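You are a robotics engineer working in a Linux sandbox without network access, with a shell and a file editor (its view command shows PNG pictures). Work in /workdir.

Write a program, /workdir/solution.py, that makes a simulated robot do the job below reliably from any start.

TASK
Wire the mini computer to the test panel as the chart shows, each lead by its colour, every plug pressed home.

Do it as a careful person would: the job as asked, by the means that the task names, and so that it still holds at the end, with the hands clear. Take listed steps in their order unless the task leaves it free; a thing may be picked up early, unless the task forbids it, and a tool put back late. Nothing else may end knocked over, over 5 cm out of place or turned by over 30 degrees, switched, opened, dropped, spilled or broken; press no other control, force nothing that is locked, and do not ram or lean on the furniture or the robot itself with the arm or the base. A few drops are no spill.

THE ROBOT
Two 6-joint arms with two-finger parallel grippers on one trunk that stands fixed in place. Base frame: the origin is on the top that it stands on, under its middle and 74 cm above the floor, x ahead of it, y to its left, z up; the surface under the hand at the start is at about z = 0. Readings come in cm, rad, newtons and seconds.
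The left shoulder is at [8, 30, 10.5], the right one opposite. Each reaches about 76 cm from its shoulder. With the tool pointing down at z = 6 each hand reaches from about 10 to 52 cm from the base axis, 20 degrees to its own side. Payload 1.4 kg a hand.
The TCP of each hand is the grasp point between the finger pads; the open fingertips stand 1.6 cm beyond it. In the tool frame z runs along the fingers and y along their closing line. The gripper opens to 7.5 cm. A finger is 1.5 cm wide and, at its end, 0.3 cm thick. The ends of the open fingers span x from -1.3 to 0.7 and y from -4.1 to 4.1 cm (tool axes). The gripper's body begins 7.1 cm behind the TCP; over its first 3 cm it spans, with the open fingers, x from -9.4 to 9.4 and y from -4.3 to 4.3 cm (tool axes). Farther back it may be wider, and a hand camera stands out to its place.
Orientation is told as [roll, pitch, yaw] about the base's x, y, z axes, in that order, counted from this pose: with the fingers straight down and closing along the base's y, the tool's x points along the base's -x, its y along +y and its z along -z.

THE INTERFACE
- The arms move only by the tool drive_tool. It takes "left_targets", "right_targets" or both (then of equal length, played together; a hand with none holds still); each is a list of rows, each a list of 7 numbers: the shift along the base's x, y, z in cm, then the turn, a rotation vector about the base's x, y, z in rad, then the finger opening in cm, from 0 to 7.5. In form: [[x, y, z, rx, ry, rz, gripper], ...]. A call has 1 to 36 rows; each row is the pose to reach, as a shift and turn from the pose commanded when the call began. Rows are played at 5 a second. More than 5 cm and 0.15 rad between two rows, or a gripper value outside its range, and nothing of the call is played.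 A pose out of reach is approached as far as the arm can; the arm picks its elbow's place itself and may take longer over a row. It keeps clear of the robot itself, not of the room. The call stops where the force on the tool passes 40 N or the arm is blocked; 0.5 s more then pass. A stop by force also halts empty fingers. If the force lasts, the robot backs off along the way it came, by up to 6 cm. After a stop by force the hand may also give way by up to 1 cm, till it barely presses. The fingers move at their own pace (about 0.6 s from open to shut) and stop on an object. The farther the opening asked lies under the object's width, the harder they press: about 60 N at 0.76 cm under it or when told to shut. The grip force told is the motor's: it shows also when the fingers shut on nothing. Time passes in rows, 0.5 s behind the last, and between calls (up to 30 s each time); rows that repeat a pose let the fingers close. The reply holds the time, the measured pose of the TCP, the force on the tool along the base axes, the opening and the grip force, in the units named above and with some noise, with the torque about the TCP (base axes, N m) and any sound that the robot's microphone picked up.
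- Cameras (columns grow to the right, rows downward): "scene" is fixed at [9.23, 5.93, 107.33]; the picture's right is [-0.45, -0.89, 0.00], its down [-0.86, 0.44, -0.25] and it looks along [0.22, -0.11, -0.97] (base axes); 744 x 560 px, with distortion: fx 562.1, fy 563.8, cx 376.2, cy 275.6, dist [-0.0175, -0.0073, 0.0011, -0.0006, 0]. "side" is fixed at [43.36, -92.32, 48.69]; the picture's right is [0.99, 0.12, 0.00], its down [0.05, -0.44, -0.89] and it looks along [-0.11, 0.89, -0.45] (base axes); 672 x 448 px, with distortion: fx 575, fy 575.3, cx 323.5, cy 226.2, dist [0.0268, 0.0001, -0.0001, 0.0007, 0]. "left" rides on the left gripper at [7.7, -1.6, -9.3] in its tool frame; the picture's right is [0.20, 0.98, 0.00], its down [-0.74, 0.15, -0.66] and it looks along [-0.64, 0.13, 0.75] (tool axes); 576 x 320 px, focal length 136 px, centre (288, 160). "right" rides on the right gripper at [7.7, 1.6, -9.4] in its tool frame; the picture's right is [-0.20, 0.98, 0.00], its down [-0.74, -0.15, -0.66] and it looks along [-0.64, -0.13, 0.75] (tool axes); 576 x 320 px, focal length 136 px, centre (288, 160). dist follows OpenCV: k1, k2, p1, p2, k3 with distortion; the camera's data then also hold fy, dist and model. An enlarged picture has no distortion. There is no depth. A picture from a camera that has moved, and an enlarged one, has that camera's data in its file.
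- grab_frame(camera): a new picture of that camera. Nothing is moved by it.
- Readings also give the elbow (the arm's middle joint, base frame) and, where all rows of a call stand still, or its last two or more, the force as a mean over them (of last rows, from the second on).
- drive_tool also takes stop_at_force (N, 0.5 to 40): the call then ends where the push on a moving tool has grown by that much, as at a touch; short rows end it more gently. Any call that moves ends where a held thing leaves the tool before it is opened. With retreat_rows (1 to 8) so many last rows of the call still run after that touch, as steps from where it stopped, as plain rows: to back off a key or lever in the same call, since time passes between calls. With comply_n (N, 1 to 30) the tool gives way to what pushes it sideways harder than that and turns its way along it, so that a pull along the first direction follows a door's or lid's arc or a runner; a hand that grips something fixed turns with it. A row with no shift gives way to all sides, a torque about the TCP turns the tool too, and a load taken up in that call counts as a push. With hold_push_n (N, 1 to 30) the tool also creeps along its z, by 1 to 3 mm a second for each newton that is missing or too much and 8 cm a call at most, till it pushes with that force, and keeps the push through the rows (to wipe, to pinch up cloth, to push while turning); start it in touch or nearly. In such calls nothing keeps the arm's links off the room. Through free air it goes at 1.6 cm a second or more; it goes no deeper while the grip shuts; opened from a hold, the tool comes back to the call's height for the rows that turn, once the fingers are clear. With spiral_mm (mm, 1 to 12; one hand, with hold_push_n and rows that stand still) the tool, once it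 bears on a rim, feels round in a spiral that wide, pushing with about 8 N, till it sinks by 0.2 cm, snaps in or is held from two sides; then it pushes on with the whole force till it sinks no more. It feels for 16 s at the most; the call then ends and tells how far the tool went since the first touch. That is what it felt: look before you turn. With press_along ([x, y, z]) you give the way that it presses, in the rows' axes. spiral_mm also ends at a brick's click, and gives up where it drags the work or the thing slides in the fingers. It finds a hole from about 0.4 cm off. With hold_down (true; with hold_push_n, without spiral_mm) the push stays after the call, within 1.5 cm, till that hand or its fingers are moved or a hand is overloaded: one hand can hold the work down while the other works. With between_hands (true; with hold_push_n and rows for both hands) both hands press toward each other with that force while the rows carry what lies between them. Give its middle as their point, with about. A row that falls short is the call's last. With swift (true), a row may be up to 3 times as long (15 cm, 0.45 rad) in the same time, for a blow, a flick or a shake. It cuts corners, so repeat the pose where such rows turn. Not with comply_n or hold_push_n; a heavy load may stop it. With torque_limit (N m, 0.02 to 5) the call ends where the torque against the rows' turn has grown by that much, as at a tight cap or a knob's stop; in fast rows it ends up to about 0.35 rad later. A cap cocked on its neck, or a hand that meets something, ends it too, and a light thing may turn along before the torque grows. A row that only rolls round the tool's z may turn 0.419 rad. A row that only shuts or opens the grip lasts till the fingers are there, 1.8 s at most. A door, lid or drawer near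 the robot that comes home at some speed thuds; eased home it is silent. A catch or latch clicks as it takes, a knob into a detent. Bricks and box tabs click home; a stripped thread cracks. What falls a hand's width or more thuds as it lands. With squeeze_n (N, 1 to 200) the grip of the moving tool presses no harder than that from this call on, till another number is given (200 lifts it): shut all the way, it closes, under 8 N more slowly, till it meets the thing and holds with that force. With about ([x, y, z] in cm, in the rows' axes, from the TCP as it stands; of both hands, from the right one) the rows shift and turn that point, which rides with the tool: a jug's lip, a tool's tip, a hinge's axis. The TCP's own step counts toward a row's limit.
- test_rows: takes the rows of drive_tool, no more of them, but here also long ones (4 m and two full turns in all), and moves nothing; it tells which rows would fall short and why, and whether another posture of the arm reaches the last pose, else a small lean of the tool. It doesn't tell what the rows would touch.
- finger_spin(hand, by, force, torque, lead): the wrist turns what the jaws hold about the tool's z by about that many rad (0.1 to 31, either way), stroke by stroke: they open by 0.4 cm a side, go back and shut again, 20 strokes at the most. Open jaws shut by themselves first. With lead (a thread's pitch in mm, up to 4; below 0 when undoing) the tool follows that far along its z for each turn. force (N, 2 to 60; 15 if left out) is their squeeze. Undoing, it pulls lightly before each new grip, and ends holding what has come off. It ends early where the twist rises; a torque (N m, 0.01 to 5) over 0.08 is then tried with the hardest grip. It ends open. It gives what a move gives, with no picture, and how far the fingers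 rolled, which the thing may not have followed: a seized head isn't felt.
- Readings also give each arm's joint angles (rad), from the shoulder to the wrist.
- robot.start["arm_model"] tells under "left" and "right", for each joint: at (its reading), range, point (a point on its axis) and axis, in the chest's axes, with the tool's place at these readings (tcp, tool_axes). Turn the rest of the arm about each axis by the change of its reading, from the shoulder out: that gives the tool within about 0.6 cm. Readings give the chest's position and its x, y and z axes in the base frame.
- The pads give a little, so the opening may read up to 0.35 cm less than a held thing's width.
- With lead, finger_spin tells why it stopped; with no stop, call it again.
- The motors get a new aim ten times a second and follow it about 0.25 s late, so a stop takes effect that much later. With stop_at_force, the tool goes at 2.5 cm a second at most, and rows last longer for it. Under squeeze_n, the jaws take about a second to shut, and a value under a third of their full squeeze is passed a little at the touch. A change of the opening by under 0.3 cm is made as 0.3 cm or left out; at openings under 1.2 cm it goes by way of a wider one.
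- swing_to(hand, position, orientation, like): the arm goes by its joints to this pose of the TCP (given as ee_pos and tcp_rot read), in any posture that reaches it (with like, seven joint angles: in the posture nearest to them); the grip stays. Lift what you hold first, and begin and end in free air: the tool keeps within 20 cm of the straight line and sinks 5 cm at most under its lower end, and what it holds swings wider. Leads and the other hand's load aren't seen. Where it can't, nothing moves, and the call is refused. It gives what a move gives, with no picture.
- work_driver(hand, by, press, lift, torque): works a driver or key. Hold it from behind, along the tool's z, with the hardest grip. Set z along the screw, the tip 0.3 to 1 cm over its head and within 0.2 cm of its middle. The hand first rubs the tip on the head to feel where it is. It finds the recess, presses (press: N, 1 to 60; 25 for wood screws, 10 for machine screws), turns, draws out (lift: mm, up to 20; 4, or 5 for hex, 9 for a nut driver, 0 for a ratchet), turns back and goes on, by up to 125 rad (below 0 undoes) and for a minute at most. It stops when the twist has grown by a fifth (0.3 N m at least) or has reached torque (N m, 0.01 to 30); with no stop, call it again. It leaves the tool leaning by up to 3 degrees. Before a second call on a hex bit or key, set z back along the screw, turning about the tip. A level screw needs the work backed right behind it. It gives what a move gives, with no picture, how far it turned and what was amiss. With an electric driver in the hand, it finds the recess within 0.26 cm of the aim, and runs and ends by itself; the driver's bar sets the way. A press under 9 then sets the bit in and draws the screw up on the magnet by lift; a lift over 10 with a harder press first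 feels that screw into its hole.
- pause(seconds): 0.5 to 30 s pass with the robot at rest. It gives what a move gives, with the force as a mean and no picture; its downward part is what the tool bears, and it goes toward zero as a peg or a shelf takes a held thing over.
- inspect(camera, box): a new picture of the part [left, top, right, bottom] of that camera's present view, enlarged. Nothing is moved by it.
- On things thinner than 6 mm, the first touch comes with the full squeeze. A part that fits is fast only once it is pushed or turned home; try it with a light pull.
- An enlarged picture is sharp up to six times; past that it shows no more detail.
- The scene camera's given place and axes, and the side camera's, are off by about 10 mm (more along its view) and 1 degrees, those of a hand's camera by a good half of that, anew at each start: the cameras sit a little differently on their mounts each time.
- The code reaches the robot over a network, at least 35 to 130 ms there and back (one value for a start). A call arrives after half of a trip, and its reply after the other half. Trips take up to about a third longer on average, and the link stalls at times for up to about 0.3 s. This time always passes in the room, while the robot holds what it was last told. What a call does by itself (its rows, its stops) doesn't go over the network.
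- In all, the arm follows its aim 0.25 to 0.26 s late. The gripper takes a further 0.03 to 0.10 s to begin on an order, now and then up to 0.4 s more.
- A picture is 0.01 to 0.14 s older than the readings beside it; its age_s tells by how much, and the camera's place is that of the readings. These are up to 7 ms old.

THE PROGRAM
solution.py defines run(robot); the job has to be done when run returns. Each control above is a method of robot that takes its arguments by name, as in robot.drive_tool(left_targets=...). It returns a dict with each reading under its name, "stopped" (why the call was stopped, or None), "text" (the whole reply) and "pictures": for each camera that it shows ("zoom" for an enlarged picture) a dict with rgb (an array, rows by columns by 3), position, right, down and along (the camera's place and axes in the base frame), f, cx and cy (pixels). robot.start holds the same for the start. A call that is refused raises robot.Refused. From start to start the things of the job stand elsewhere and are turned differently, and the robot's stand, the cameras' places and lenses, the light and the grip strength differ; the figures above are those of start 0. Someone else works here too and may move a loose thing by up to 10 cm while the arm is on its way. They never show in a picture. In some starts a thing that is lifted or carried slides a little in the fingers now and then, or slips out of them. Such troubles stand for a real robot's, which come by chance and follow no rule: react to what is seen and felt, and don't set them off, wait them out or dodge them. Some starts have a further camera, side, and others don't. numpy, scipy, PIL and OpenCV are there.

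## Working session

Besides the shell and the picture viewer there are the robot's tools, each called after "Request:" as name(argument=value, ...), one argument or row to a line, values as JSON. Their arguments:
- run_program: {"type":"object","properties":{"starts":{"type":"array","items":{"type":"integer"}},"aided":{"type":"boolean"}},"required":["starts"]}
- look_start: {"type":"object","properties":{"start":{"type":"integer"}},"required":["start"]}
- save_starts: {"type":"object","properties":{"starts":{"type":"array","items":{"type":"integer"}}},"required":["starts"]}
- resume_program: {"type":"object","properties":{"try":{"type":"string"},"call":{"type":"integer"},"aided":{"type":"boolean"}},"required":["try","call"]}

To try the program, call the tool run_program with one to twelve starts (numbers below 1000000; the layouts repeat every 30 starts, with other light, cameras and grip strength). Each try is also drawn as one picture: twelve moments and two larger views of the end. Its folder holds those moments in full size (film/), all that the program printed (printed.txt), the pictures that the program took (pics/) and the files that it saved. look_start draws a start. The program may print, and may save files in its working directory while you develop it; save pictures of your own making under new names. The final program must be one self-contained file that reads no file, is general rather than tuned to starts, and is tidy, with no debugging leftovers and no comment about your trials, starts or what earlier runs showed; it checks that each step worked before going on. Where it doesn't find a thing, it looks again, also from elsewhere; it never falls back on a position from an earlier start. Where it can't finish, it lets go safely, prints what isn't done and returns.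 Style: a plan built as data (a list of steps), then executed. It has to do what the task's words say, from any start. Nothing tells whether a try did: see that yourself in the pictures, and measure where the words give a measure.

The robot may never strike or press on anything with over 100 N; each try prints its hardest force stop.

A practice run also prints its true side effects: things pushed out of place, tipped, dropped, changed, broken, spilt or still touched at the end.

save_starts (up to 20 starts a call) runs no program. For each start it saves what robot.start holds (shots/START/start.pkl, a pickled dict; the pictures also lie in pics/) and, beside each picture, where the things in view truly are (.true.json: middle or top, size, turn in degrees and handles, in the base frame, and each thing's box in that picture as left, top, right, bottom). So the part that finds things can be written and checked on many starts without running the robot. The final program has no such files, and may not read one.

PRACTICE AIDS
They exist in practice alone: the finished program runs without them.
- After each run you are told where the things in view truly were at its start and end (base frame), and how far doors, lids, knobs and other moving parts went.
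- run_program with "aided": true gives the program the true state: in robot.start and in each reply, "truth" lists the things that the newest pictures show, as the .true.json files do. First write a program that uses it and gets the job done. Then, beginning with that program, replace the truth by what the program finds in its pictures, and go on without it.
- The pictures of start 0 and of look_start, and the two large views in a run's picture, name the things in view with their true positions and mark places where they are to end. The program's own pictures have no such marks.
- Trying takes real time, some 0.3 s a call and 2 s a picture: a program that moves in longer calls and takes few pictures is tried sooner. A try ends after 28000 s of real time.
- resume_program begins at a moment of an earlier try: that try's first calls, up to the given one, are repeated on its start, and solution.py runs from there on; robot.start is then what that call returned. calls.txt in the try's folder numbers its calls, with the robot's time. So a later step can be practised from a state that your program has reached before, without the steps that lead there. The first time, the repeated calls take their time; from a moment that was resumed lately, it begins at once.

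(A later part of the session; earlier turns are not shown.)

```bash
cd /workdir; cat src/e_arm.py src/f_hand.py
```

```text
# ---------------------------------------------------------------- the arms

JOINTS = [0, 1, 3, 4, 5, 6]
STIFFNESS = np.array([80, 80, 80, 10.5, 10.5, 10.5])       # N m / rad
FRICTION = np.array([9, 20, -20, 16, 14, 13]) * 1e-3      # how far a joint may stick; the signs set the dither's shape
WRIST_ROOM = 15.                                          # nearer to the shoulder's axis, the wrist meets the arm
SHAKE = np.linspace(3, 1.2, 10) * (-1) ** np.arange(10)


class Setback(Exception):
    """A step that didn't work out."""


class Chain:
    """An arm's kinematics."""

    def __init__(self, start, name):
        model, chest = start['arm_model'][name], np.array(start['chest position'])
        self.home = np.array(model['at'])[JOINTS]
        self.low, self.high = np.array(model['range'])[JOINTS].T
        self.points = np.array(model['point'])[JOINTS] + chest
        self.axes = unit(np.array(model['axis'])[JOINTS])
        self.crosses = [np.cross(np.eye(3), axis) for axis in self.axes]
        self.tool = frame(model['tcp'] + chest, squared_up(model['tool_axes']))

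    def forward(self, joints):
        """The tool's pose and its Jacobian."""
        link, points, axes = np.eye(4), [], []
        for point, axis, cross, angle in zip(self.points, self.axes, self.crosses, joints - self.home):
            points.append(apply(link, point))
            axes.append(link[:3, :3] @ axis)
            spin = np.eye(3) + np.sin(angle) * cross + (1 - np.cos(angle)) * cross @ cross
            link = link @ frame(point - spin @ point, spin)
        pose = link @ self.tool
        return pose, np.vstack([np.cross(axes, pose[:3, 3] - points).T, np.transpose(axes)])

    def backward(self, goal, joints, slack=0.):
        """The joint angles nearest to the goal, within their ranges widened by slack, and what is missed."""
        weights = np.array([1, 1, 1, 20, 20, 20.])
        for _ in range(25):
            pose, jacobian = self.forward(joints)
            error = difference(goal, pose) * weights
            jacobian = jacobian * weights[:, None]
            step = np.linalg.solve(jacobian.T @ jacobian + .05 * np.eye(6), jacobian.T @ error)
            before = joints
            joints = np.clip(joints + step * .4 / max(.4, np.abs(step).max()), self.low - slack, self.high + slack)
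            if np.abs(joints - before).max() < 1e-4:
                break
        return joints, np.linalg.norm(error)

    def posture(self, goal):
        """The joint angles for this pose with the elbow up, and what is missed."""
        wrist = apply(goal, [0, 0, -16.5]) - self.points[0]
        return self.backward(goal, np.array([np.arctan2(wrist[1], wrist[0]) * self.axes[0, 2], .44, 1.33, 1.2, 1.56, 0]))

    def reaches(self, goal, margin):
        if np.linalg.norm((apply(goal, [0, 0, -12]) - self.points[0])[:2]) < WRIST_ROOM + 15 * margin:
            return False
        joints, missed = self.posture(goal)
        return missed < .05 and np.minimum(joints - self.low, self.high - joints).min() > margin

    def rows(self, start, waypoints, step=4.8):
        """Joint angles that lead from start through the waypoints, in steps that are short enough for a row."""
        path = [start]
        for end in np.clip(waypoints, self.low + .01, self.high - .01):
            for count in itertools.count(1):
                piece = np.linspace(path[-1], end, count + 1)
                poses = [self.forward(joints)[0] for joints in piece]
                moves = np.reshape([difference(b, a) for a, b in zip(poses, poses[1:])], (-1, 2, 3))
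                if (np.linalg.norm(moves, axis=2) < [step, .04 + .0225 * step]).all():
                    break
            path += list(piece[1:])
        return path[1:]


class Arm:
    """One arm with its gripper and camera."""

    def __init__(self, robot, name):
        self.robot, self.name, self.side = robot, name, 1 if name == 'left' else -1
        self.chain = Chain(robot.start, name)
        self.take(robot.start)
        self.aim = self.pose            # the pose last commanded
        self.adrift = False             # a call ended early, so the aim is known only roughly
        self.trim = np.zeros(6)         # what the joints sag by
        self.opening, self.mat, self.heard, self.trouble = 7.5, None, '', None
        picture = robot.start['pictures'][name]
        self.in_camera = self.as_read = inverse(camera_pose(picture)) @ self.pose
        self.focal, self.size = picture['f'], np.array(np.shape(picture['rgb'])[1::-1])

    def take(self, reply):
        self.reply = reply
        self.pose = frame(reply[self.name + '_ee_pos'], tool_axes(*reply[self.name + '_tcp_rot']))
        self.joints = self.chain.backward(self.pose, np.array(reply[self.name + '_joint angles'])[JOINTS], .2)[0]
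        self.gap = reply[self.name + '_finger_gap']

    def aimed_joints(self):
        return self.chain.backward(self.aim, self.joints, 1.)[0]

    def targets(self, path):
        rows = [[*map(float, difference(self.chain.forward(joints)[0], self.aim)), float(self.opening)] for joints in path]
        return {self.name + '_targets': rows}

    def play(self, waypoints, step=4.8):
        """Goes through a list of joint angles, a row or more to each; tells whether it got to the end."""
        path = self.chain.rows(self.aimed_joints(), waypoints, step)
        for first in range(0, len(path), 36):
            piece = path[first:first + 36]
            self.take(self.robot.drive_tool(**self.targets(piece)))
            self.aim = self.chain.forward(piece[-1])[0]
            self.heard += str(self.reply.get('heard') or '')
            self.trouble = self.reply['stopped'] or ('out of reach' in self.reply['text'] and 'the pose is out of reach')
            LOG('  play', self.name, len(piece), 't', self.reply['t'], 'at', self.pose[:3, 3], 'err', difference(self.pose, self.aim) * [1, 1, 1, 57, 57, 57], 'F', self.reply[self.name + '_force'], 'gap', self.gap, self.reply.get('heard') or '', 'wall', CLOCK())  #dev
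            if self.trouble:
                LOG('STOP', self.trouble if self.reply['stopped'] else self.reply['text'][:200].replace('\n', ' | '))  #dev
                self.aim, self.adrift = self.pose, 'now the measured one' not in str(self.trouble)
                return False
        return True

    def go(self, *goals, step=3.5):
        """Goes through the poses, to within a centimetre or so."""
        if not self.play([self.chain.posture(goal)[0] for goal in goals + goals[-1:]], step):
            raise Setback(self.trouble)
        if self.adrift and self.aim[2, 3] > 6.5:
            self.take(self.robot.swing_to(hand=self.name, position=self.aim[:3, 3].tolist(),
                                          orientation=tool_angles(self.aim[:3, :3]).tolist(),
                                          like=np.insert(self.aimed_joints(), 2, 0).tolist()))
            LOG('RESYNC', self.reply['t'], difference(self.pose, self.aim), self.reply['stopped'])  #dev
            self.adrift = bool(self.reply['stopped'])
        self.expect(self.aim)

    def expect(self, goal):
        if np.linalg.norm(difference(goal, self.pose)[:3]) > 2.4:
            raise Setback('something holds the hand up')

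    def ease(self, goal, learn=.7):
        """Goes to a pose close by, shakes the joints out of their friction there and learns how far the arm sags."""
        end = self.chain.posture(goal)[0] + self.trim
        if self.play(self.chain.rows(self.aimed_joints(), [end], 1.)[:-1] + [end + FRICTION * size for size in SHAKE] + [end]):
            self.expect(goal)
            self.trim = np.clip(self.trim + learn * (end - self.trim - self.joints), -.02, .02)
        elif self.trouble != self.reply['stopped'] or self.gap < .1:
            raise Setback(self.trouble)

    def press(self, force, point, rows, shake=0.):
        """Builds up a force on a line through this point without moving the tool, then lets it off."""
        start, jacobian = self.joints + self.trim, self.chain.forward(self.joints)[1]
        bend = jacobian.T @ np.r_[force, np.cross(point - self.pose[:3, 3], force)] / 100 / STIFFNESS
        ramp = [start + bend * min(1, (k + 1) / (rows - 3)) + FRICTION * shake * (-1) ** k for k in range(rows)]
        self.play([start, *ramp, start])
        self.play([self.joints + self.trim])

    def grip(self, opening):
        self.opening = opening
        self.play([self.aimed_joints()] * 4)

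    def admits(self, *goals):
        """Whether the arm goes through these poses, and can shake at the last, without meeting the robot itself."""
        path = [self.chain.posture(goal)[0] for goal in goals]
        path = self.chain.rows(self.aimed_joints(), path)[::-4][:30][::-1] + [path[-1] + FRICTION * size for size in (3.5, -3.5)]
        path = np.clip(path, self.chain.low + .01, self.chain.high - .01)
        text = self.robot.test_rows(**self.targets(path))['text']
        if 'fall short' in text: LOG('  test', text[:140].replace('\n', ' | '))  #dev
        return 'fall short' not in text

    def look(self, target, zoom, hidden=None):
        """A picture round this point of the base frame; what the gripper, or the given parts, cover is marked."""
        point, half = apply(self.in_camera @ inverse(self.pose), target), self.size / 2 / zoom
        middle = np.clip(self.focal * point[:2] / max(point[2], .1) + self.size / 2, half, self.size - half)
        reply = self.robot.inspect(camera=self.name, box=[int(round(edge)) for edge in (*(middle - half), *(middle + half))])
        picture = reply['pictures']['zoom']
        self.pose = camera_pose(picture) @ self.as_read
        view = View(picture['rgb'], picture['f'], [picture['cx'] - .5, picture['cy'] - .5],
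                    self.pose @ inverse(self.in_camera), self.mat)
        view.hide([apply(self.in_camera, points) for points in (finger_parts(self.gap) + [PALM] if hidden is None else hidden)], 3)
        KEEP(self, view)  #dev
        return view


# ---------------------------------------------------------------- one hand's skills

LEAN = .46              # the fingers lean forward by this much, so that they clear the case when the plug is home
GRIP_SLACK = 1.3        # the fingers open this much wider than what they are to take
SOCKET_HEIGHT = 4.55
WALL, PARTS = 33, -18   # how far it is from the computer's middle to the wall, and from the panel's to the spare parts
# Where a held plug is measured, with the mat behind it: its tip's depth in the socket, and how far it points down.
STANDS = [(-10.5, .36), (-9.5, .44), (-8.5, .5), (-7.5, .56)]
# Where the hand looks for plugs: x, the shift outwards, z and pitch.
LOOKOUTS = [(33, 0, 13, 0), (20, 0, 12, .15), (27, -10, 13, .1), (28, 7, 13, .1), (36, -7, 13, 0), (36, 6, 13, 0),
            (20, -15, 12, .15), (30, -20, 13, 0)]
# Where the tip is aimed, to the left and above the socket's middle, at one try after another.
AIMS = [(0, 0), (0, 0), (0, .2), (0, -.2), (.2, 0), (-.2, 0)]


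def raised(pose, height):
    return frame([0, 0, height]) @ pose


def above(tool, height):
    """The pose drawn back upwards, in the plane between the fingers."""
    across = tool[:3, 1]
    return frame(height * unit(np.array([0, 0, 1]) - across * across[2])) @ tool


def underside(plug):
    """The spot under a plug where it is pinched, in the plug's frame."""
    return frame([-plug.pinch_back, 0, -plug.height / 2])


def pinch(width, lean=LEAN, skew=0., roll=0.):
    """The tool's pose over a spot on the mat, where it holds something of this width that lies along x."""
    tool = frame([-.26, 0, .6 * abs(np.sin(lean))], tool_axes(0, -lean, 0)) @ frame([0, 0, -FINGER[0][0]])
    return level([0, 0, abs(np.sin(roll)) * width / 2], skew) @ frame(axes=turn([roll, 0, 0])) @ tool


def opening_for(width, grasp):
    return width + GRIP_SLACK + abs(grasp[0, 1])


def gripper_points(opening):
    """Points on the outside of the fingers, their rail and the camera, in tool axes."""
    sections = np.array([[[x, side * (opening / 2 + outer), z] for x in np.linspace(front, back, 3) for side in (-1, 1)]
                         for z, front, back, _, outer in FINGER])
    fingers = np.linspace(sections[:-1], sections[1:], 4).reshape(-1, 3)
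    body = [[x, y, z] for x, z, half in ((1, -7, 4.4), (-9.4, -6.5, 4.4), (9.4, -8, 3.5)) for y in (-half, 0, half)]
    return np.r_[fingers, body]


class Hand(Arm):
    """An arm, the device on its side and what it knows of the plugs there."""

    def __init__(self, robot, name, face, sockets):
        super().__init__(robot, name)
        self.face, self.sockets = face, sockets
        self.square = 0.            # the way that the device faces
        self.device = None          # the face's pose, set level and square
        self.face_pose = None       # the face's pose as the readings last had it
        self.seated = set()         # the colours that are plugged in
        self.proud = {}             # by colour: how far a plug that is in its socket sticks out
        self.laid = []              # the colours in the order in which their leads were laid down
        self.lying = {}             # by colour: a loose plug's pose and the overhead picture that showed it
        self.maps = []              # the overhead pictures of the last survey
        self.fresh = False          # that survey covered the mat, and nothing was touched since
        self.misses = []            # colour and place of each grasp that failed
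        self.aims = {colour: itertools.cycle(AIMS) for colour in sockets}
        self.load = None            # the plug whose lead is in the fingers, and the tool's pose over it as it lay
        self.held = None            # the pose, in tool axes, of a plug that is held for plugging in

    def undone(self):
        return [colour for colour in self.sockets if colour not in self.seated or colour in self.proud]

    # -- moving about

    def clears(self, tool, opening, seated=None):
        """Whether the gripper at this pose stays off the device, the plugs in it and what stands beyond its outer end."""
        points = gripper_points(opening)
        x, y, z = apply(inverse(self.device) @ tool, points).T
        hits = (x > -.4) & (np.abs(y) < self.face.half_width + 1.3) & (z < FACE_TOP + .6)
        if self.side > 0:
            hits |= y > WALL
        else:
            hits |= (y < PARTS) & (points[:, 2] < -5) & (z + SOCKET_HEIGHT < np.clip(x + 24, 0, 7))
        for colour in self.seated if seated is None else seated:
            hits |= (x > -5.7) & (np.abs(y - self.face.places[self.sockets[colour]]) < 2) & (z < 1.2)
        return not hits.any()

    def suits(self, tool, opening, margin):
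        return self.clears(tool, opening) and self.chain.reaches(tool, margin) and self.chain.reaches(above(tool, 5), 0)

    def rise(self):
        if self.aim[2, 3] < 9:
            self.go(above(self.aim, 10.5 - self.aim[2, 3]))

    def withdraw(self, height=6):
        """Takes what is held up off the mat and back from the device."""
< truncated lines 278-377 >
...d picture that showed it."""
        if plug.colour not in self.lying or (anew and not self.fresh):
            self.survey([plug.colour], 2 if anew else 1)
        if plug.colour not in self.lying:
            raise Setback('the plug is not to be seen')
        return self.lying[plug.colour]

    def sight_plug(self, plug, spot, zoom, reach):
        pose, sure = plug.refind(self.look(spot[:3, 3], zoom), spot @ inverse(underside(plug)), reach)
        LOG('lying', sure, apply(pose, MIDDLE), Rotation.from_matrix(pose[:3, :3]).as_euler('xyz', True))  #dev
        if sure < .34:
            raise Setback('the plug is not where it was')
        return pose @ underside(plug)

    def sight_cord(self, plug, spot, zoom, reach):
        spot, sure = plug.refind_cord(self.look(spot[:3, 3], zoom), spot, reach)
        LOG('cord', sure, spot[:3, 3], np.degrees(heading(spot)))  #dev
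        if sure < .35:
            raise Setback('the cord is not where it was')
        return spot

    # -- taking hold and letting go

    def choose(self, spot, width, grasps, margin=.1):
        """The first of these grasps at a spot that the hand can take, or None."""
        for grasp in grasps:
            tool = spot @ grasp
            if self.suits(tool, opening_for(width, grasp), margin) and self.admits(above(tool, 9), raised(tool, -.3)):
                return grasp
        return None

    def set_down(self, plug, spot, grasp, sight):
        """Takes a last look from close above and sets the open fingers on the mat; gives the true spot."""
        for _ in range(3):
            self.ease(above(spot @ grasp, 1.9))
            if np.linalg.norm(difference(above(spot @ grasp, 1.9), self.pose)[:3]) < .45:
                break
        spot = sight(plug, spot, 5., 1.4)
        self.ease(raised(spot @ grasp, -.25), learn=0)
        return spot

    def seize(self, plug, spot, width, grasp, others):
        """Closes the fingers on a plug or its cord, by this grasp or a similar one of the others; gives the true spot."""
        sight = self.sight_cord if width == CORD else self.sight_plug
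        lay = self.lying.pop(plug.colour)[0]
        self.misses.append((plug.colour, spot[:3, 3]))
        self.fresh, self.opening = False, opening_for(width, grasp)
        self.go(above(spot @ grasp, 9), above(spot @ grasp, 4.5))
        spot = sight(plug, spot, 3., 4.)
        grasp = self.choose(spot, width, [other for other in others if np.linalg.norm(difference(other, grasp)[3:]) < .65], .07)
        if grasp is None:
            raise Setback('the lead is out of reach there')
        LOG('grasp', tool_angles(grasp[:3, :3]))  #dev
        self.opening = opening_for(width, grasp)
        spot = self.set_down(plug, spot, grasp, sight)
        high = (self.pose - spot @ grasp)[2, 3]
        if plug.glossy and width != CORD and high > .3:
            LOG('HIGH', high)  #dev
            spot = self.set_down(plug, raised(spot, high), grasp, sight)
        for again in (False, True):
            if again:
                self.ease(raised(spot @ grasp, -.7), learn=0)
            self.grip(0.)
            LOG('grip', self.gap - width, (inverse(spot @ grasp) @ self.pose)[:3, 3])  #dev
            least = (.09 if again else .16) if width == CORD else width - .25
            if least < self.gap < width + .14 + width * abs(grasp[2, 1]) / 2:
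                lay = lay if width == CORD else spot @ inverse(underside(plug))
                self.load = plug, inverse(level([*lay[:2, 3], plug.height / 2], heading(lay))) @ self.pose
                self.misses.pop()
                return spot
            empty = self.gap < .16
            self.let_go(width)
            if not empty:
                break
        raise Setback('the fingers did not close on the lead alone')

    def let_go(self, width=0.):
        self.load = None
        self.grip(min(max(self.gap, width) + GRIP_SLACK, 7.5))

    def choose_bed(self):
        """Where the tool has to go for its plug to lie free and in easy reach."""
        plug, hold = self.load
        beds = [level([self.device[0, 3] - back, self.side * y, plug.height / 2], self.side * yaw)
                for back in np.arange(8, 19, 1.5) for y in np.arange(14, 39, 2.) for yaw in (.6, .85, 1.1, 1.35, 1.6)]
        points = np.array([apply(bed, np.arange(-5, 1.1, 1.)[:, None] * [1, 0, 0]) for bed in beds])
        room = np.min([top.read(plug.room(top), points) for top in self.maps], (0, 2))
        moves = np.array([difference(bed @ hold, self.pose) for bed in beds])
        costs = (.08 * np.linalg.norm(moves[:, :2], axis=1) + .3 * np.clip(self.side * moves[:, 1], 0, None)
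                 + .15 * np.abs(moves[:, 5]) * np.linalg.norm(hold[:2, 3]) - np.minimum(room, 3.5))
        slack = frame([0, -self.side * max(0, np.linalg.norm(hold[:2, 3]) - 7) / 2, 0])
        for i in np.argsort(costs):
            tool = slack @ beds[i] @ hold
            if (self.suits(beds[i] @ underside(plug) @ pinch(plug.width), plug.width + 3, .25) and self.suits(tool, 3., .07)
                    and self.admits(raised(tool, 6), tool)):
                LOG('bed', apply(beds[i], MIDDLE), np.degrees(heading(beds[i])), room[i])  #dev
                return tool
        LOG('bed none')  #dev
        return frame([self.device[0, 3] - 10, self.aim[1, 3], hold[2, 3] + plug.height / 2], self.aim[:3, :3])

    def lay_down(self):
        """Lays the plug that hangs in the fingers on a free part of the mat."""
        height = min(5 + .4 * np.linalg.norm(self.load[1][:2, 3]), 10)
        self.withdraw(height)
        tool = self.choose_bed()
        self.go(raised(tool, height), raised(tool, .6), step=2.5)
        LOG('laid', self.gap)  #dev
        self.laid.append(self.load[0].colour)
        self.let_go()

    def recover(self):
        """After a setback: lays down what is held, or else lets go of it, and lifts the hand clear."""
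        self.trim = np.zeros(6)
        if self.load and self.gap > .05:
            with contextlib.suppress(Setback, self.robot.Refused):
                self.lay_down()
        with contextlib.suppress(Setback, self.robot.Refused):
            if self.opening == 0:
                self.let_go()
            self.rise()

    # -- making a plug easy to take

    def shift(self, plug):
        """Lifts a plug by its body or else by its cord, however the hand gets at it, and lays it where it is easy to take."""
        pose, top = self.locate(plug, anew=True)
        spots = [pose @ underside(plug)] + plug.trace(top, pose)[1:]
        NOTE('trace', top, top.project(apply(inverse(top.pose), np.array([s[:3, 3] for s in spots]))))  #dev
        room = top.read(plug.room(top), np.array([spot[:3, 3] for spot in spots]))
        options = []
        for i, spot in enumerate(spots):
            width = CORD if i else plug.width
            cost = (i > 0) + .25 * i + 7 * max(0, width / 2 + 1.3 - room[i]) + 5 * self.missed(plug.colour, spot[:3, 3])
            ways = sorted((1.5 * abs(lean) + 4 * abs(skew) + (40 if i else 6) * abs(roll), lean, skew + flip, roll)
                          for flip in (0, np.pi) for lean in (0, .23, -.23, .46, -.46) for skew in (0, .3, -.3)
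                          for roll in (0, .18, -.18, .32, -.32))
            grasps = [pinch(width, *way[1:]) for way in ways]
            options += [(cost + way[0], i, width, grasp, grasps) for way, grasp in zip(ways, grasps)]
        for _, i, width, grasp, others in sorted(options, key=lambda option: option[0]):
            if self.choose(spots[i], width, [grasp]) is not None:
                LOG('SHIFT', plug.colour, i, room[i])  #dev
                self.seize(plug, spots[i], width, grasp, others)
                return self.lay_down()
        del self.lying[plug.colour]
        raise Setback('the lead is out of reach')

    def pick(self, plug):
        """Takes a plug by the grasp that it is plugged in with, if it lies so that the hand can; tells whether it did."""
        spot = self.locate(plug)[0] @ underside(plug)
        grasps = [pinch(plug.width, LEAN, skew) for skew in (0, .15, -.15, .3, -.3, .45, -.45)]
        self.rise()
        grasp = None if self.missed(plug.colour, spot[:3, 3]) else self.choose(spot, plug.width, grasps)
        if grasp is None:
            return False
        spot = self.seize(plug, spot, plug.width, grasp, grasps)
        ahead = unit(self.pose[:3, :3].T @ spot[:3, 0] * [1, 0, 1])
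        place = (inverse(self.pose) @ spot)[:3, 3] * [1, 0, 1]
        self.held = frame(place, np.c_[ahead, [0, 1, 0], np.cross(ahead, [0, 1, 0])]) @ inverse(underside(plug))
        return True

    # -- plugging in

    def measure_held(self, plug):
        """Measures how the plug sits between the fingers; it may have slid."""
        fingers = finger_parts(self.gap)
        near = fingers[3:] if inverse(self.in_camera)[1, 3] < 0 else fingers[:3]
        view = self.look(apply(self.pose @ self.held, MIDDLE), 6., fingers if plug.glossy else near)
        slides = [(0, 0, 0)] + [(x, z, pitch) for x in (0, -.5, .5) for z in (0, -.4, .3) for pitch in (0, -.25, .25)][1:]
        best, agreed = self.in_camera @ self.held, .25
        for x, z, pitch in slides:
            guess = self.in_camera @ self.held @ frame(MIDDLE) @ twist([x, 0, z, 0, pitch, 0]) @ frame(-MIDDLE)
            pose, share = plug.fit(view, guess, [.1, .01, .04, .01, .015, .01], (12, 8, 5, 3, 2, 2))
            if share - .1 * any((x, z, pitch)) > agreed:
                best, agreed = pose, share - .1 * any((x, z, pitch))
            if agreed > .5:
                break
        plug.note(view, best, agreed)  #dev
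        LOG('held', agreed, untwist(inverse(self.held) @ inverse(self.in_camera) @ best) * [1, 1, 1, 57, 57, 57])  #dev
        self.held = inverse(self.in_camera) @ best
        return agreed

    def held_well(self):
        """Whether the plug is held near enough to level and with the fingers behind its front."""
        tool = inverse(self.held)
        return abs(tool_angles(tool[:3, :3])[1] + LEAN) < .25 and apply(tool, [FINGER[1][1], 0, FINGER[1][0]])[0] < -.05

    def sight_socket(self, plug):
        view = self.look(apply(self.mouth(plug), [0, 0, .8]), 2.6)
        view.hide([apply(self.in_camera @ self.held, points) for points in plug.parts], 2)
        guess = inverse(view.pose) @ self.face_pose
        pose, count = self.face.refit(view, guess)
        if count < 5:
            pose, count = self.face.fit(view, self.face.search(view, guess)[1])
        if count < 5:
            raise Setback('the labels are not to be seen')
        self.face_pose = view.pose @ pose
        LOG('sight', count)  #dev

    def mouth(self, plug):
        return self.face_pose @ self.face.socket(self.sockets[plug.colour])

    def tip(self, plug):
        """Where the held plug's tip is in the socket's frame."""
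        tip = untwist(inverse(self.mouth(plug)) @ self.pose @ self.held @ frame([plug.tip_length, 0, 0]))
        LOG('tip', tip * [1, 1, 1, 57, 57, 57])  #dev
        return tip[:3]

    def at_socket(self, plug, depth, aim=(0, 0), dip=0.):
        """The tool's pose that puts the tip so deep into the socket, off its middle by aim and pointing down by dip."""
        return self.mouth(plug) @ twist([depth - plug.tip_length, *aim, 0, dip, 0]) @ inverse(self.held)

    def line_up(self, plug, aim, feel):
        """Sets the tip into the socket's mouth; tells whether it stands there straight.

        The camera tells directions better than distances, so the tip is taken to be where it meets the face.
        """
        self.go(self.at_socket(plug, -2.5))
        self.sight_socket(plug)
        for leeway in (.17, .2, .25, .3):
            self.ease(self.at_socket(plug, -.8, aim))
            self.sight_socket(plug)
            for _ in range(3):
                if np.abs(self.tip(plug)[1:] - aim).max() < .12:
                    break
                self.ease(self.at_socket(plug, -.8, aim))
            self.ease(self.at_socket(plug, .45 if feel else .1, aim), learn=0)
            depth, *aside = self.tip(plug)
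            if depth < -.2 or (feel and depth > .22):
                sight = apply(self.held, [plug.tip_length, 0, 0]) - inverse(self.in_camera)[:3, 3]
                self.held = frame(-depth * sight / (sight @ self.held[:3, 0])) @ self.held
                LOG('felt', depth)  #dev
            elif min(np.abs(np.subtract(aside, aim)).max(), np.abs(aside).max()) < leeway:
                return True
            feel = False
        return False

    def press_home(self, plug):
        """Pushes till the plug snaps in; tells whether it is home."""
        mouth, self.heard = self.mouth(plug), ''
        for newtons, rows, shake in ((6, 8, 1), (28, 12, 0), (34, 12, .5)):
            self.press(newtons * mouth[:3, 0], mouth[:3, 3], rows, shake)
            depth = self.tip(plug)[0]
            if 'snap' in self.heard and newtons > 6:
                return True
            if newtons > 6 and depth < .25:
                return False
        agreed = self.measure_held(plug)
        self.sight_socket(plug)
        depth, *aside = self.tip(plug)
        return agreed > .55 and depth > plug.tip_length - .15 and np.abs(aside).max() < .3

    def leave_socket(self):
        self.let_go()
        self.go(frame([-1, 0, 3]) @ self.aim, frame([-2, 0, 6]) @ self.aim)

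    def insert(self, plug):
        for again, aim in enumerate(itertools.islice(self.aims[plug.colour], 2)):
            self.withdraw()
            stands = [self.at_socket(plug, depth, (0, 1.8), dip) for depth, dip in STANDS]
            self.go(next((stand for stand in stands if self.chain.reaches(stand, .02)), stands[-1]))
            self.measure_held(plug)
            if not self.held_well():
                raise Setback('the plug sits askew in the fingers')
            if self.line_up(plug, aim, again or plug.glossy) and self.press_home(plug):
                self.seated.add(plug.colour)
                LOG('DONE', plug.colour, self.heard)  #dev
                return self.leave_socket()
        raise Setback('the plug does not go in')

    def reseat(self, plug):
        """Takes hold of a plug that sticks out of its socket and presses it home."""
        self.rise()
        self.held, self.opening = inverse(underside(plug) @ pinch(plug.width)), plug.width + GRIP_SLACK
        depth = plug.tip_length - self.proud[plug.colour]
        self.go(above(self.at_socket(plug, depth), 7), above(self.at_socket(plug, depth), 5))
        for height, learn in ((2.5, .7), (2.5, .7), (0, 0)):
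            self.sight_socket(plug)
            self.ease(above(self.at_socket(plug, depth), height), learn)
        self.grip(0.)
        home = abs(self.gap - plug.width) < .3 and self.press_home(plug)
        LOG('RESEAT', plug.colour, home, self.heard)  #dev
        self.leave_socket()
        if not home:
            raise Setback('the plug did not snap in')
```

```bash
cd /workdir; sed -n 95,205p src/f_hand.py; cat src/g_job.py
```

```text
            self.go(above(self.aim, 10.5 - self.aim[2, 3]))

    def withdraw(self, height=6):
        """Takes what is held up off the mat and back from the device."""
        lifted = above(self.aim, height) if self.aim[2, 3] < 3.5 else self.aim
        self.go(lifted, frame([min(0, self.device[0, 3] - 7.5 - lifted[0, 3]), 0, 0]) @ lifted, step=2.5)

    def park(self):
        self.rise()
        self.go(frame([26, self.side * 32, 13], tool_axes(0, 0, 0)))

    # -- looking

    def calibrate(self):
        """Measures the mat's colour and where the fingers are in the hand's camera."""
        for yaw in (1.3, 1., 1.5):
            self.go(frame([30, self.side * 30, 13], tool_axes(0, 0, 0)),
                    frame([24, self.side * 22, 11], tool_axes(0, .29, -self.side * yaw)))
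            shots = []
            for opening, zoom in ((7.5, 2.7), (2., 6.)):
                self.grip(opening)
                view = self.look(apply(self.pose, [0, 0, -.3]), zoom, [])
                self.mat = view.mat = self.mat if shots else mat_colour(view)
                shots.append((view, self.gap))
            in_camera, share = fit_fingers(shots, self.as_read)
            LOG('fingers', share, self.mat)  #dev
            if share > .5:
                self.in_camera = in_camera
                return
        raise Setback('the fingers are not to be made out')

    def find_device(self):
        """Finds the row of sockets by its labels; gives the view that showed it."""
        self.rise()
        self.opening = 7.5
        for x, shift in ((33, 0), (30, -8), (30, 6), (26, 0)):
            y = self.face.side_of_bench + self.side * shift
            self.go(frame([x, y, 18], tool_axes(0, -.45, 0)))
            guess = frame([x + 8, y, SOCKET_HEIGHT])
            view = self.look(guess[:3, 3], 2.)
            pose, count = self.face.fit(view, self.face.search(view, inverse(view.pose) @ guess)[1])
            if count > .7 * len(self.face.letters):
                self.face_pose = view.pose @ pose
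                upright = turn([0, 0, self.square]) @ self.face_pose[:3, :3].T
                place = self.pose[:3, 3] + upright @ (self.face_pose - self.pose)[:3, 3]
                self.device = level([*place[:2], SOCKET_HEIGHT], self.square)
                LOG('face', count, untwist(self.face_pose), untwist(self.device))  #dev
                return view
        raise Setback('the sockets are not to be seen')

    def square_up(self, other):
        """The two devices stand in one line, which tells the way that they face better than an arm's readings do."""
        x, y = self.side * (self.device - other.device)[:2, 3]
        self.square = np.arctan2(-x, y)
        self.device = level(self.device[:3, 3], self.square)

    def check_plugs(self):
        """Looks whether the plugs that went in are still there, straight and home."""
        view = self.find_device()
        self.proud = {}
        for colour in sorted(self.seated):
            home = inverse(view.pose) @ self.face_pose @ self.face.socket(self.sockets[colour])
            pose, share = max((PLUGS[colour].fit(view, home @ frame([x, 0, 0]), [.3, .1, .03, .01, .01, .06], (4, 3, 2))
                               for x in (0, -.35, -.7)), key=lambda fit: fit[1])
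            PLUGS[colour].note(view, pose, share)  #dev
            depth, *_, yaw = untwist(inverse(home) @ pose)
            LOG('check', colour, share, depth, 57 * yaw)  #dev
            if share < .3:
                self.seated.remove(colour)
            elif max(-depth / .16, abs(yaw) / .07) > 1 + 2.5 * (1 - share):
                self.proud[colour] = -depth

    def missed(self, colour, place):
        return sum(other == colour and np.linalg.norm((spot - place)[:2]) < 2 for other, spot in self.misses)

    def survey(self, wanted, least):
        """Looks for the loose plugs from one lookout after another, at least so many, till the wanted ones are found."""
        self.rise()
        self.opening, self.maps = 7.5, []
        self.lying = {colour: found for colour, found in self.lying.items() if colour not in wanted}
        sure = {colour: .36 if colour in wanted else .55 for colour in self.sockets if colour not in self.seated}
        middle = (self.device[1, 3] + self.side * 36) / 2
        for x, shift, z, pitch in LOOKOUTS:
            self.go(frame([min(x, self.device[0, 3] - 4.5), middle + self.side * shift, z], tool_axes(0, pitch, 0)))
            view = self.look(apply(self.pose, [4, 0, 1.6]), 1.6)
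            top = view.overhead([6, middle - 28], [50, middle + 28], .5, .1)
            self.maps.append(top)
            marks = []  #dev
            for colour in sure:
                for score, pose in PLUGS[colour].search(view, top):
                    ahead, across, _ = apply(inverse(self.device) @ pose, MIDDLE)
                    score *= .85 ** self.missed(colour, apply(pose, MIDDLE))
                    score *= 1 if len(PLUGS[colour].trace(top, pose)) > 2 else .8
                    if score > sure[colour] and (ahead < .8 or abs(across) > self.face.half_width):
                        sure[colour], self.lying[colour] = score, (pose, top)
                        marks += list(PLUGS[colour].outline(view, inverse(view.pose) @ pose, 2)[2])  #dev
            NOTE('survey', view, marks)  #dev
            if len(self.maps) >= least and all(sure[colour] > .55 for colour in wanted):
                break
        self.fresh = len(self.maps) > 1
        LOG('survey', len(self.maps), *['%s %.2f (%.1f %.1f) %d' % (c, sure[c], *apply(self.lying[c][0], MIDDLE)[:2], np.degrees(heading(self.lying[c][0]))) for c in sure if c in self.lying])  #dev

    def locate(self, plug, anew=False):
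        """A loose plug's pose and the overhead picture that showed it."""
        if plug.colour not in self.lying or (anew and not self.fresh):
            self.survey([plug.colour], 2 if anew else 1)
        if plug.colour not in self.lying:
            raise Setback('the plug is not to be seen')
        return self.lying[plug.colour]

    def sight_plug(self, plug, spot, zoom, reach):


# ---------------------------------------------------------------- the job

# The wiring chart: for each lead, its socket on the computer and on the panel.
CHART = {'black': ('POWER', 'SUPPLY'), 'green': ('VIDEO', 'SCREEN'), 'red': ('USB A', 'DISK'),
         'white': ('USB B', 'KEYS'), 'yellow': ('LAN', 'TEST NET')}
# The way that a cord takes from its socket: backwards, and towards the middle of the bench.
CORD_RUN = np.array([[-5, 0], [-8, 0], [-11, .7], [-13.5, 2], [-15.5, 4], [-17, 7], [-17.5, 10], [-17.5, 13]])

# A step of the plan. Its action may give further steps, which are taken next; without a vital one the job ends.
Step = collections.namedtuple('Step', 'hand words action arguments tries vital', defaults=[(), 2, False])


def wiring_order(hand, colours):
    """The colours in the order in which the plugs and cords are least in each other's way."""
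    costs = {}
    for first, later in itertools.permutations(colours, 2):
        socket = hand.face.socket(hand.sockets[first])
        cost = .1 * (hand.side * (socket - hand.face.socket(hand.sockets[later]))[1, 3] > 0)
        cost += next((colour == later for colour in reversed(hand.laid) if colour in (first, later)), False)
        if later in hand.lying:
            pose = hand.lying[later][0]
            place = apply(inverse(hand.device @ socket) @ pose, MIDDLE)[:2]
            cost += np.clip(2 - np.linalg.norm(CORD_RUN * [1, -hand.side] - place, axis=1).min() / 2.5, 0, 1)
            cost += 3 * (not hand.clears(pose @ underside(PLUGS[later]) @ pinch(PLUGS[later].width), 3., [first]))
        if first in hand.lying:
            pose, top = hand.lying[first]
            beside = np.array([[x, y, 0] for x in (-2.8, -1.5) for y in np.arange(-1.6, 1.7, .2)])
            cost += 1.5 * (top.read(PLUGS[later].likeness(top), apply(pose, beside)).max() > .7)
            cost += 3 * PLUGS[later].lies_over(PLUGS[first], top, pose)
        else:
            cost += 2
        costs[first, later] = cost
    return min(itertools.permutations(colours), key=lambda order: sum(costs[pair] for pair in itertools.combinations(order, 2)))


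def make_room(hand, plug):
    """Moves a plug away that lies too close to the device to be taken once others are plugged in above it."""
    for _ in range(3):
        if hand.clears(frame([.7, 0, 0]) @ hand.locate(plug)[0] @ underside(plug) @ pinch(plug.width), 3.):
            return
        hand.shift(plug)


def connect(hand, plug):
    """Takes a plug, after laying it within reach if need be, and presses it home."""
    for _ in range(7):
        if plug.colour in hand.seated:
            return
        if hand.pick(plug):
            return hand.insert(plug)
        if hand.fresh:
            hand.shift(plug)
        else:
            hand.locate(plug, anew=True)
    raise Setback('the plug does not come within reach')


def plan_room(hand):
    hand.survey(list(hand.sockets), 2)
    return [Step(hand, f'make room at the {colour} plug', make_room, [PLUGS[colour]])
            for colour in sorted(hand.lying, key=lambda colour: hand.lying[colour][0][0, 3])]


def plan_wiring(hand):
    loose = [colour for colour in hand.sockets if colour not in hand.seated]
    if loose and not hand.fresh:
        hand.survey(loose, 2)
    return [Step(hand, f'plug the {colour} lead into {hand.sockets[colour]}', connect, [PLUGS[colour]], tries=4)
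            for colour in wiring_order(hand, loose)]


def plan_repairs(hand, rounds):
    hand.check_plugs()
    if not rounds or not hand.undone():
        return []
    return [*(Step(hand, f'press the {colour} plug home', Hand.reseat, [PLUGS[colour]], tries=1) for colour in hand.proud),
            Step(hand, 'plug in the leads that are left', plan_wiring),
            Step(hand, 'check the plugs again', plan_repairs, [rounds - 1])]


def plan_job(left, right):
    plan = []
    for hand in (left, right):
        plan += [Step(hand, 'measure the fingers', Hand.calibrate, vital=True),
                 Step(hand, 'find the sockets', Hand.find_device, vital=True),
                 Step(hand, 'stand clear', Hand.park, vital=True)]
    for hand, other in ((left, right), (right, left)):
        plan += [Step(hand, 'find the way that the device faces', Hand.square_up, [other]),
                 Step(hand, 'find the plugs', plan_room),
                 Step(hand, 'plug in the leads', plan_wiring),
                 Step(hand, 'check the plugs', plan_repairs, [3]),
                 Step(hand, 'stand clear', Hand.park, vital=True)]
    return plan + [Step(left, 'check the plugs once more', plan_repairs, [2]), Step(left, 'stand clear', Hand.park)]


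def execute(robot, plan):
    plan = list(plan)
    while plan:
        step = plan.pop(0)
        for _ in range(step.tries):
            try:
                LOG('STEP', step.hand.name, step.words, step.hand.reply['t'], 'wall', CLOCK())  #dev
                further = step.action(step.hand, *step.arguments)
                plan[:0] = further if isinstance(further, list) else []
                break
            except (Setback, robot.Refused) as setback:
                print(f'The {step.hand.name} hand was to {step.words}, but: {setback}')
                LOG('SETBACK', setback)  #dev
                step.hand.recover()
        else:
            if step.vital:
                return


def run(robot):
    begin()  #dev
    hands = [Hand(robot, name, face, {colour: sockets[end] for colour, sockets in CHART.items()})
             for end, (name, face) in enumerate([('left', COMPUTER), ('right', PANEL)])]
    execute(robot, plan_job(*hands))
    undone = [f'the {colour} lead is not home in {hand.sockets[colour]}' for hand in hands for colour in hand.undone()]
    print('Not done: ' + '; '.join(undone) if undone else 'All ten plugs are home.')
```

```bash
cd /workdir; cat build.py; cat sm.py; cat seg.sh nt.sh; cat devlog.py; ls runs | tail -20; nproc
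```

```text
import glob,sys,re
src=''.join(open(f).read() for f in sorted(glob.glob('/workdir/src/*.py')))
open('/workdir/core.py','w').write(src.replace('import cv2\n','import cv2\nfrom devlog import LOG, CLOCK, NOTE, KEEP, TRUTH, begin  #dev\n',1))
final=''.join(l for l in src.splitlines(True) if not l.rstrip().endswith('#dev'))
final=re.sub(r'\n\n\n(?=    )','\n\n',final); final=re.sub(r'\n{4,}','\n\n\n',final)
open('/workdir/final.py','w').write(final)
import sys,re,glob
run=glob.glob('/workdir/runs/'+sys.argv[1]+'*')[0]
lo=float(sys.argv[2]) if len(sys.argv)>2 else 0; hi=float(sys.argv[3]) if len(sys.argv)>3 else 1e9
t=0;col=None;out=[];note=0
for l in open(run+'/out.txt'):
    l=re.sub(r' +',' ',l.strip()); w=l.split()
    if not w: continue
    if w[0]=='play': t=float(w[4]); continue
    if w[0]=='note': note=w[1]; continue
    s=None
    if w[0]=='STEP':
        m=re.search(r'(black|green|red|white|yellow)',l)
        if m: col=m[1]; s='\n%s %s %s%s:'%(int(t),w[1][0].upper(),col,{'plug':'','make':'(room)','press':'(reseat)'}[w[2]])
    elif w[0]=='survey':
        m=re.search(str(col)+r' (\S+) (\(.*?\)) (\S+)',l); s='S%s'%w[1]+(' %s%s%s'%m.groups() if m else '')
        if out and out[-1].startswith('S') and out[-1][1].isdigit(): out.pop()
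    elif w[0]=='SHIFT': s='SHIFT i%s r%.1f n%s'%(w[2],float(w[3]),note)
    elif w[0]=='grip': s='grip %s n%s'%(w[1],note)
    elif w[0]=='bed': n=re.findall(r'-?\d+\.?\d*',l); s='bed(%.0f %.0f)%.0f r%.1f'%(float(n[0]),float(n[1]),float(n[3]),float(n[4])) if n else 'bed none'
    elif w[0]=='SETBACK': s='!! '+l[8:60]+' n%s'%note
    elif w[0]=='STOP' and 'blocked;' not in l: s='STOP '+('unreach' if w[1]=='t:' else l[16:75])
    elif w[0]=='DONE': s='DONE'
    elif w[0] in('HIGH','felt','RESEAT'): s=l
    elif w[0]=='check' and (float(w[2])<.5 or abs(float(w[3]))>.16 or abs(float(w[4]))>4): s=l
    if s and lo<=t<=hi: out.append(s)
print(' | '.join(out).replace('| \n','\n'))
#!/bin/bash
# seg.sh run t0 t1 : log lines between two robot times
awk -v a=$2 -v b=$3 '$1=="play"{t=$5} t>=a&&t<=b' runs/$1*/out.txt | grep -v "note.*survey\|^survey\|^  test" | sed -E 's/ +/ /g; s/ wall.*//; s/^ play (left|right)/p/; s/\[ /[/g; s/ \]/]/g' | cut -c1-${4:-140}
#!/bin/bash
# nt.sh run cols scale n1 n2 ...
r=$(ls -d /workdir/runs/$1*|head -1); c=$2; s=$3; shift 3; f=""
for n in "$@"; do f="$f $r/notes/$(printf %03d $n).jpg"; done
python3 /workdir/mont.py /workdir/v/a.png $c $s $f
import numpy as np, cv2, os, pickle, time
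np.set_printoptions(precision=2,suppress=True,linewidth=220)
S=dict(n=0,k=0,on=False,out=None,notes=[])
def begin():
    S.update(on=True,out=open('out.txt','w'),n=0,k=0); os.makedirs('notes',exist_ok=True); os.makedirs('keep',exist_ok=True)
T0=time.time()
def CLOCK(): return '%.0f/%.0f'%(time.time()-T0,time.process_time())
def LOG(*a):
    if S['out']: print(*[round(float(x),3) if isinstance(x,(float,np.floating)) else x for x in a],file=S['out'],flush=True)
def NOTE(tag,view,px):
    im=view.rgb[...,::-1].clip(0,255).astype(np.uint8).copy()
    for p in px:
        if 0<=p[0]<view.width-1 and 0<=p[1]<view.height-1: im[int(round(p[1])),int(round(p[0]))]=(255,0,255)
    cv2.putText(im,'%d %s'%(S['n'],tag),(3,14),0,.5,(0,255,255),1)
    if S['on']: cv2.imwrite('notes/%03d.jpg'%S['n'],im,[1,92]); LOG('  note',S['n'],tag,'keep',S['k']-1)
    else: S['notes'].append(im)
    S['n']+=1
def KEEP(arm,view):
    if not S['on']: return
    r={k:v for k,v in arm.reply.items() if k not in('pictures','arm_model')}
    pickle.dump(dict(jpg=cv2.imencode('.png',view.rgb.astype(np.uint8))[1],focal=view.focal,centre=view.centre,pose=view.pose,mat=view.mat,hidden=cv2.imencode('.png',view.hidden.astype(np.uint8))[1],name=arm.name,in_camera=arm.in_camera,tool=arm.pose,gap=arm.gap,reply=r),open('keep/%03d.pkl'%S['k'],'wb')); S['k']+=1
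def TRUTH(arm,colour=None): return [t for t in arm.reply.get('truth',[]) if 'plug' in t['name'] and (colour is None or colour in t['name'])]
def load(run,k):
    import core,glob
    d=pickle.load(open(glob.glob(f'/workdir/runs/{run}*')[0]+'/keep/%03d.pkl'%k,'rb'))
    v=core.View(cv2.imdecode(d['jpg'],1),d['focal'],d['centre'],d['pose'],d['mat']); v.hidden=cv2.imdecode(d['hidden'],0).astype(np.float32); v.d=d
    return v
018_start25
018_start27
018_start29
018_start7
018_start9
019_start0
020_start0
021_start0
022_start18
022_start4
022_start9
023_start34
023_start48
023_start50
024_start38
024_start40
024_start41
024_start42
024_start44
024_start46
2
```

```bash
cd /workdir; ls shots/10/pics; python3 mont.py v/a.png 3 0.8 shots/10/pics/000_scene.png shots/12/pics/000_scene.png shots/14/pics/000_scene.png shots/16/pics/000_scene.png shots/15/pics/000_scene.png shots/17/pics/000_scene.png; cat mont.py; cat lay.py | head -40
```

```text
000_left.json
000_left.png
000_left.true.json
000_right.json
000_right.png
000_right.true.json
000_scene.json
000_scene.png
000_scene.true.json
000_side.json
000_side.png
000_side.true.json
import sys, cv2, numpy as np
def mont(ims, cols, scale=1.0, labels=None):
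    ims=[cv2.imread(i) if isinstance(i,str) else i for i in ims]
    h=max(i.shape[0] for i in ims); w=max(i.shape[1] for i in ims)
    rows=(len(ims)+cols-1)//cols
    out=np.zeros((rows*h,cols*w,3),np.uint8)
    for k,i in enumerate(ims):
        if i.ndim==2: i=cv2.cvtColor(i,cv2.COLOR_GRAY2BGR)
        i=np.ascontiguousarray(i)
        if labels: cv2.putText(i,str(labels[k]),(3,14),0,0.5,(0,0,255),2)
        out[k//cols*h:k//cols*h+i.shape[0],k%cols*w:k%cols*w+i.shape[1]]=i
    if scale!=1: out=cv2.resize(out,None,fx=scale,fy=scale,interpolation=cv2.INTER_AREA if scale<1 else cv2.INTER_CUBIC)
    return out
if __name__=='__main__':
    cv2.imwrite(sys.argv[1],mont(sys.argv[4:],int(sys.argv[2]),float(sys.argv[3])))
from reach import plugs
import numpy as np,cv2
from mont import mont
COL={'black':(0,0,0),'green':(0,160,0),'red':(0,0,230),'white':(255,255,255),'yellow':(0,220,240)}
ims=[]
for s in range(30):
    im=np.full((140,380,3),(190,160,120),np.uint8); P=plugs(s); px=lambda x,y:(int((48-y)*3.7),int((47-x)*3.7))
    cv2.rectangle(im,px(47,26.2),px(40.6,5),(60,60,60),-1); cv2.rectangle(im,px(47,-17),px(40.6,-42.2),(200,215,220),-1)
    for y in(30,-30): cv2.circle(im,px(6,y),20,(30,30,30),-1)
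    for c in COL:
        e=[P.get((c,h)) for h in('left','right')]
        if all(e): cv2.line(im,px(*e[0]['centre'][:2]),px(*e[1]['centre'][:2]),COL[c],1,16)
        for t in e:
            if t: a=np.radians(t['yaw']+90); d=np.array([np.cos(a),np.sin(a)])*2.5; q=np.array(t['centre'][:2]); cv2.line(im,px(*(q-d)),px(*(q+d)),COL[c],4)
    ims.append(im)
    near=[(c,h[0],t['centre'][:2]) for (c,h),t in P.items() if t['centre'][0]>36 and(2<t['centre'][1]<30 or -45<t['centre'][1]<-14)]
    base=[(c,h[0],t['centre'][:2]) for (c,h),t in P.items() if np.hypot(t['centre'][0]-6,abs(t['centre'][1])-30)<11]
    up=[(c,h[0],t['centre'],t['tilt']) for (c,h),t in P.items() if t['centre'][2]>.65]
    print(s,*[f'{c[0]}{h}{x}' for c,h,x in near],'|',*[f'{c[0]}{h}{x}' for c,h,x in base],'|',*[f'{c[0]}{h}{x[2]},{t}' for c,h,x,t in up])
cv2.imwrite('v/a.png',mont(ims,4,1,list(range(30))))
```

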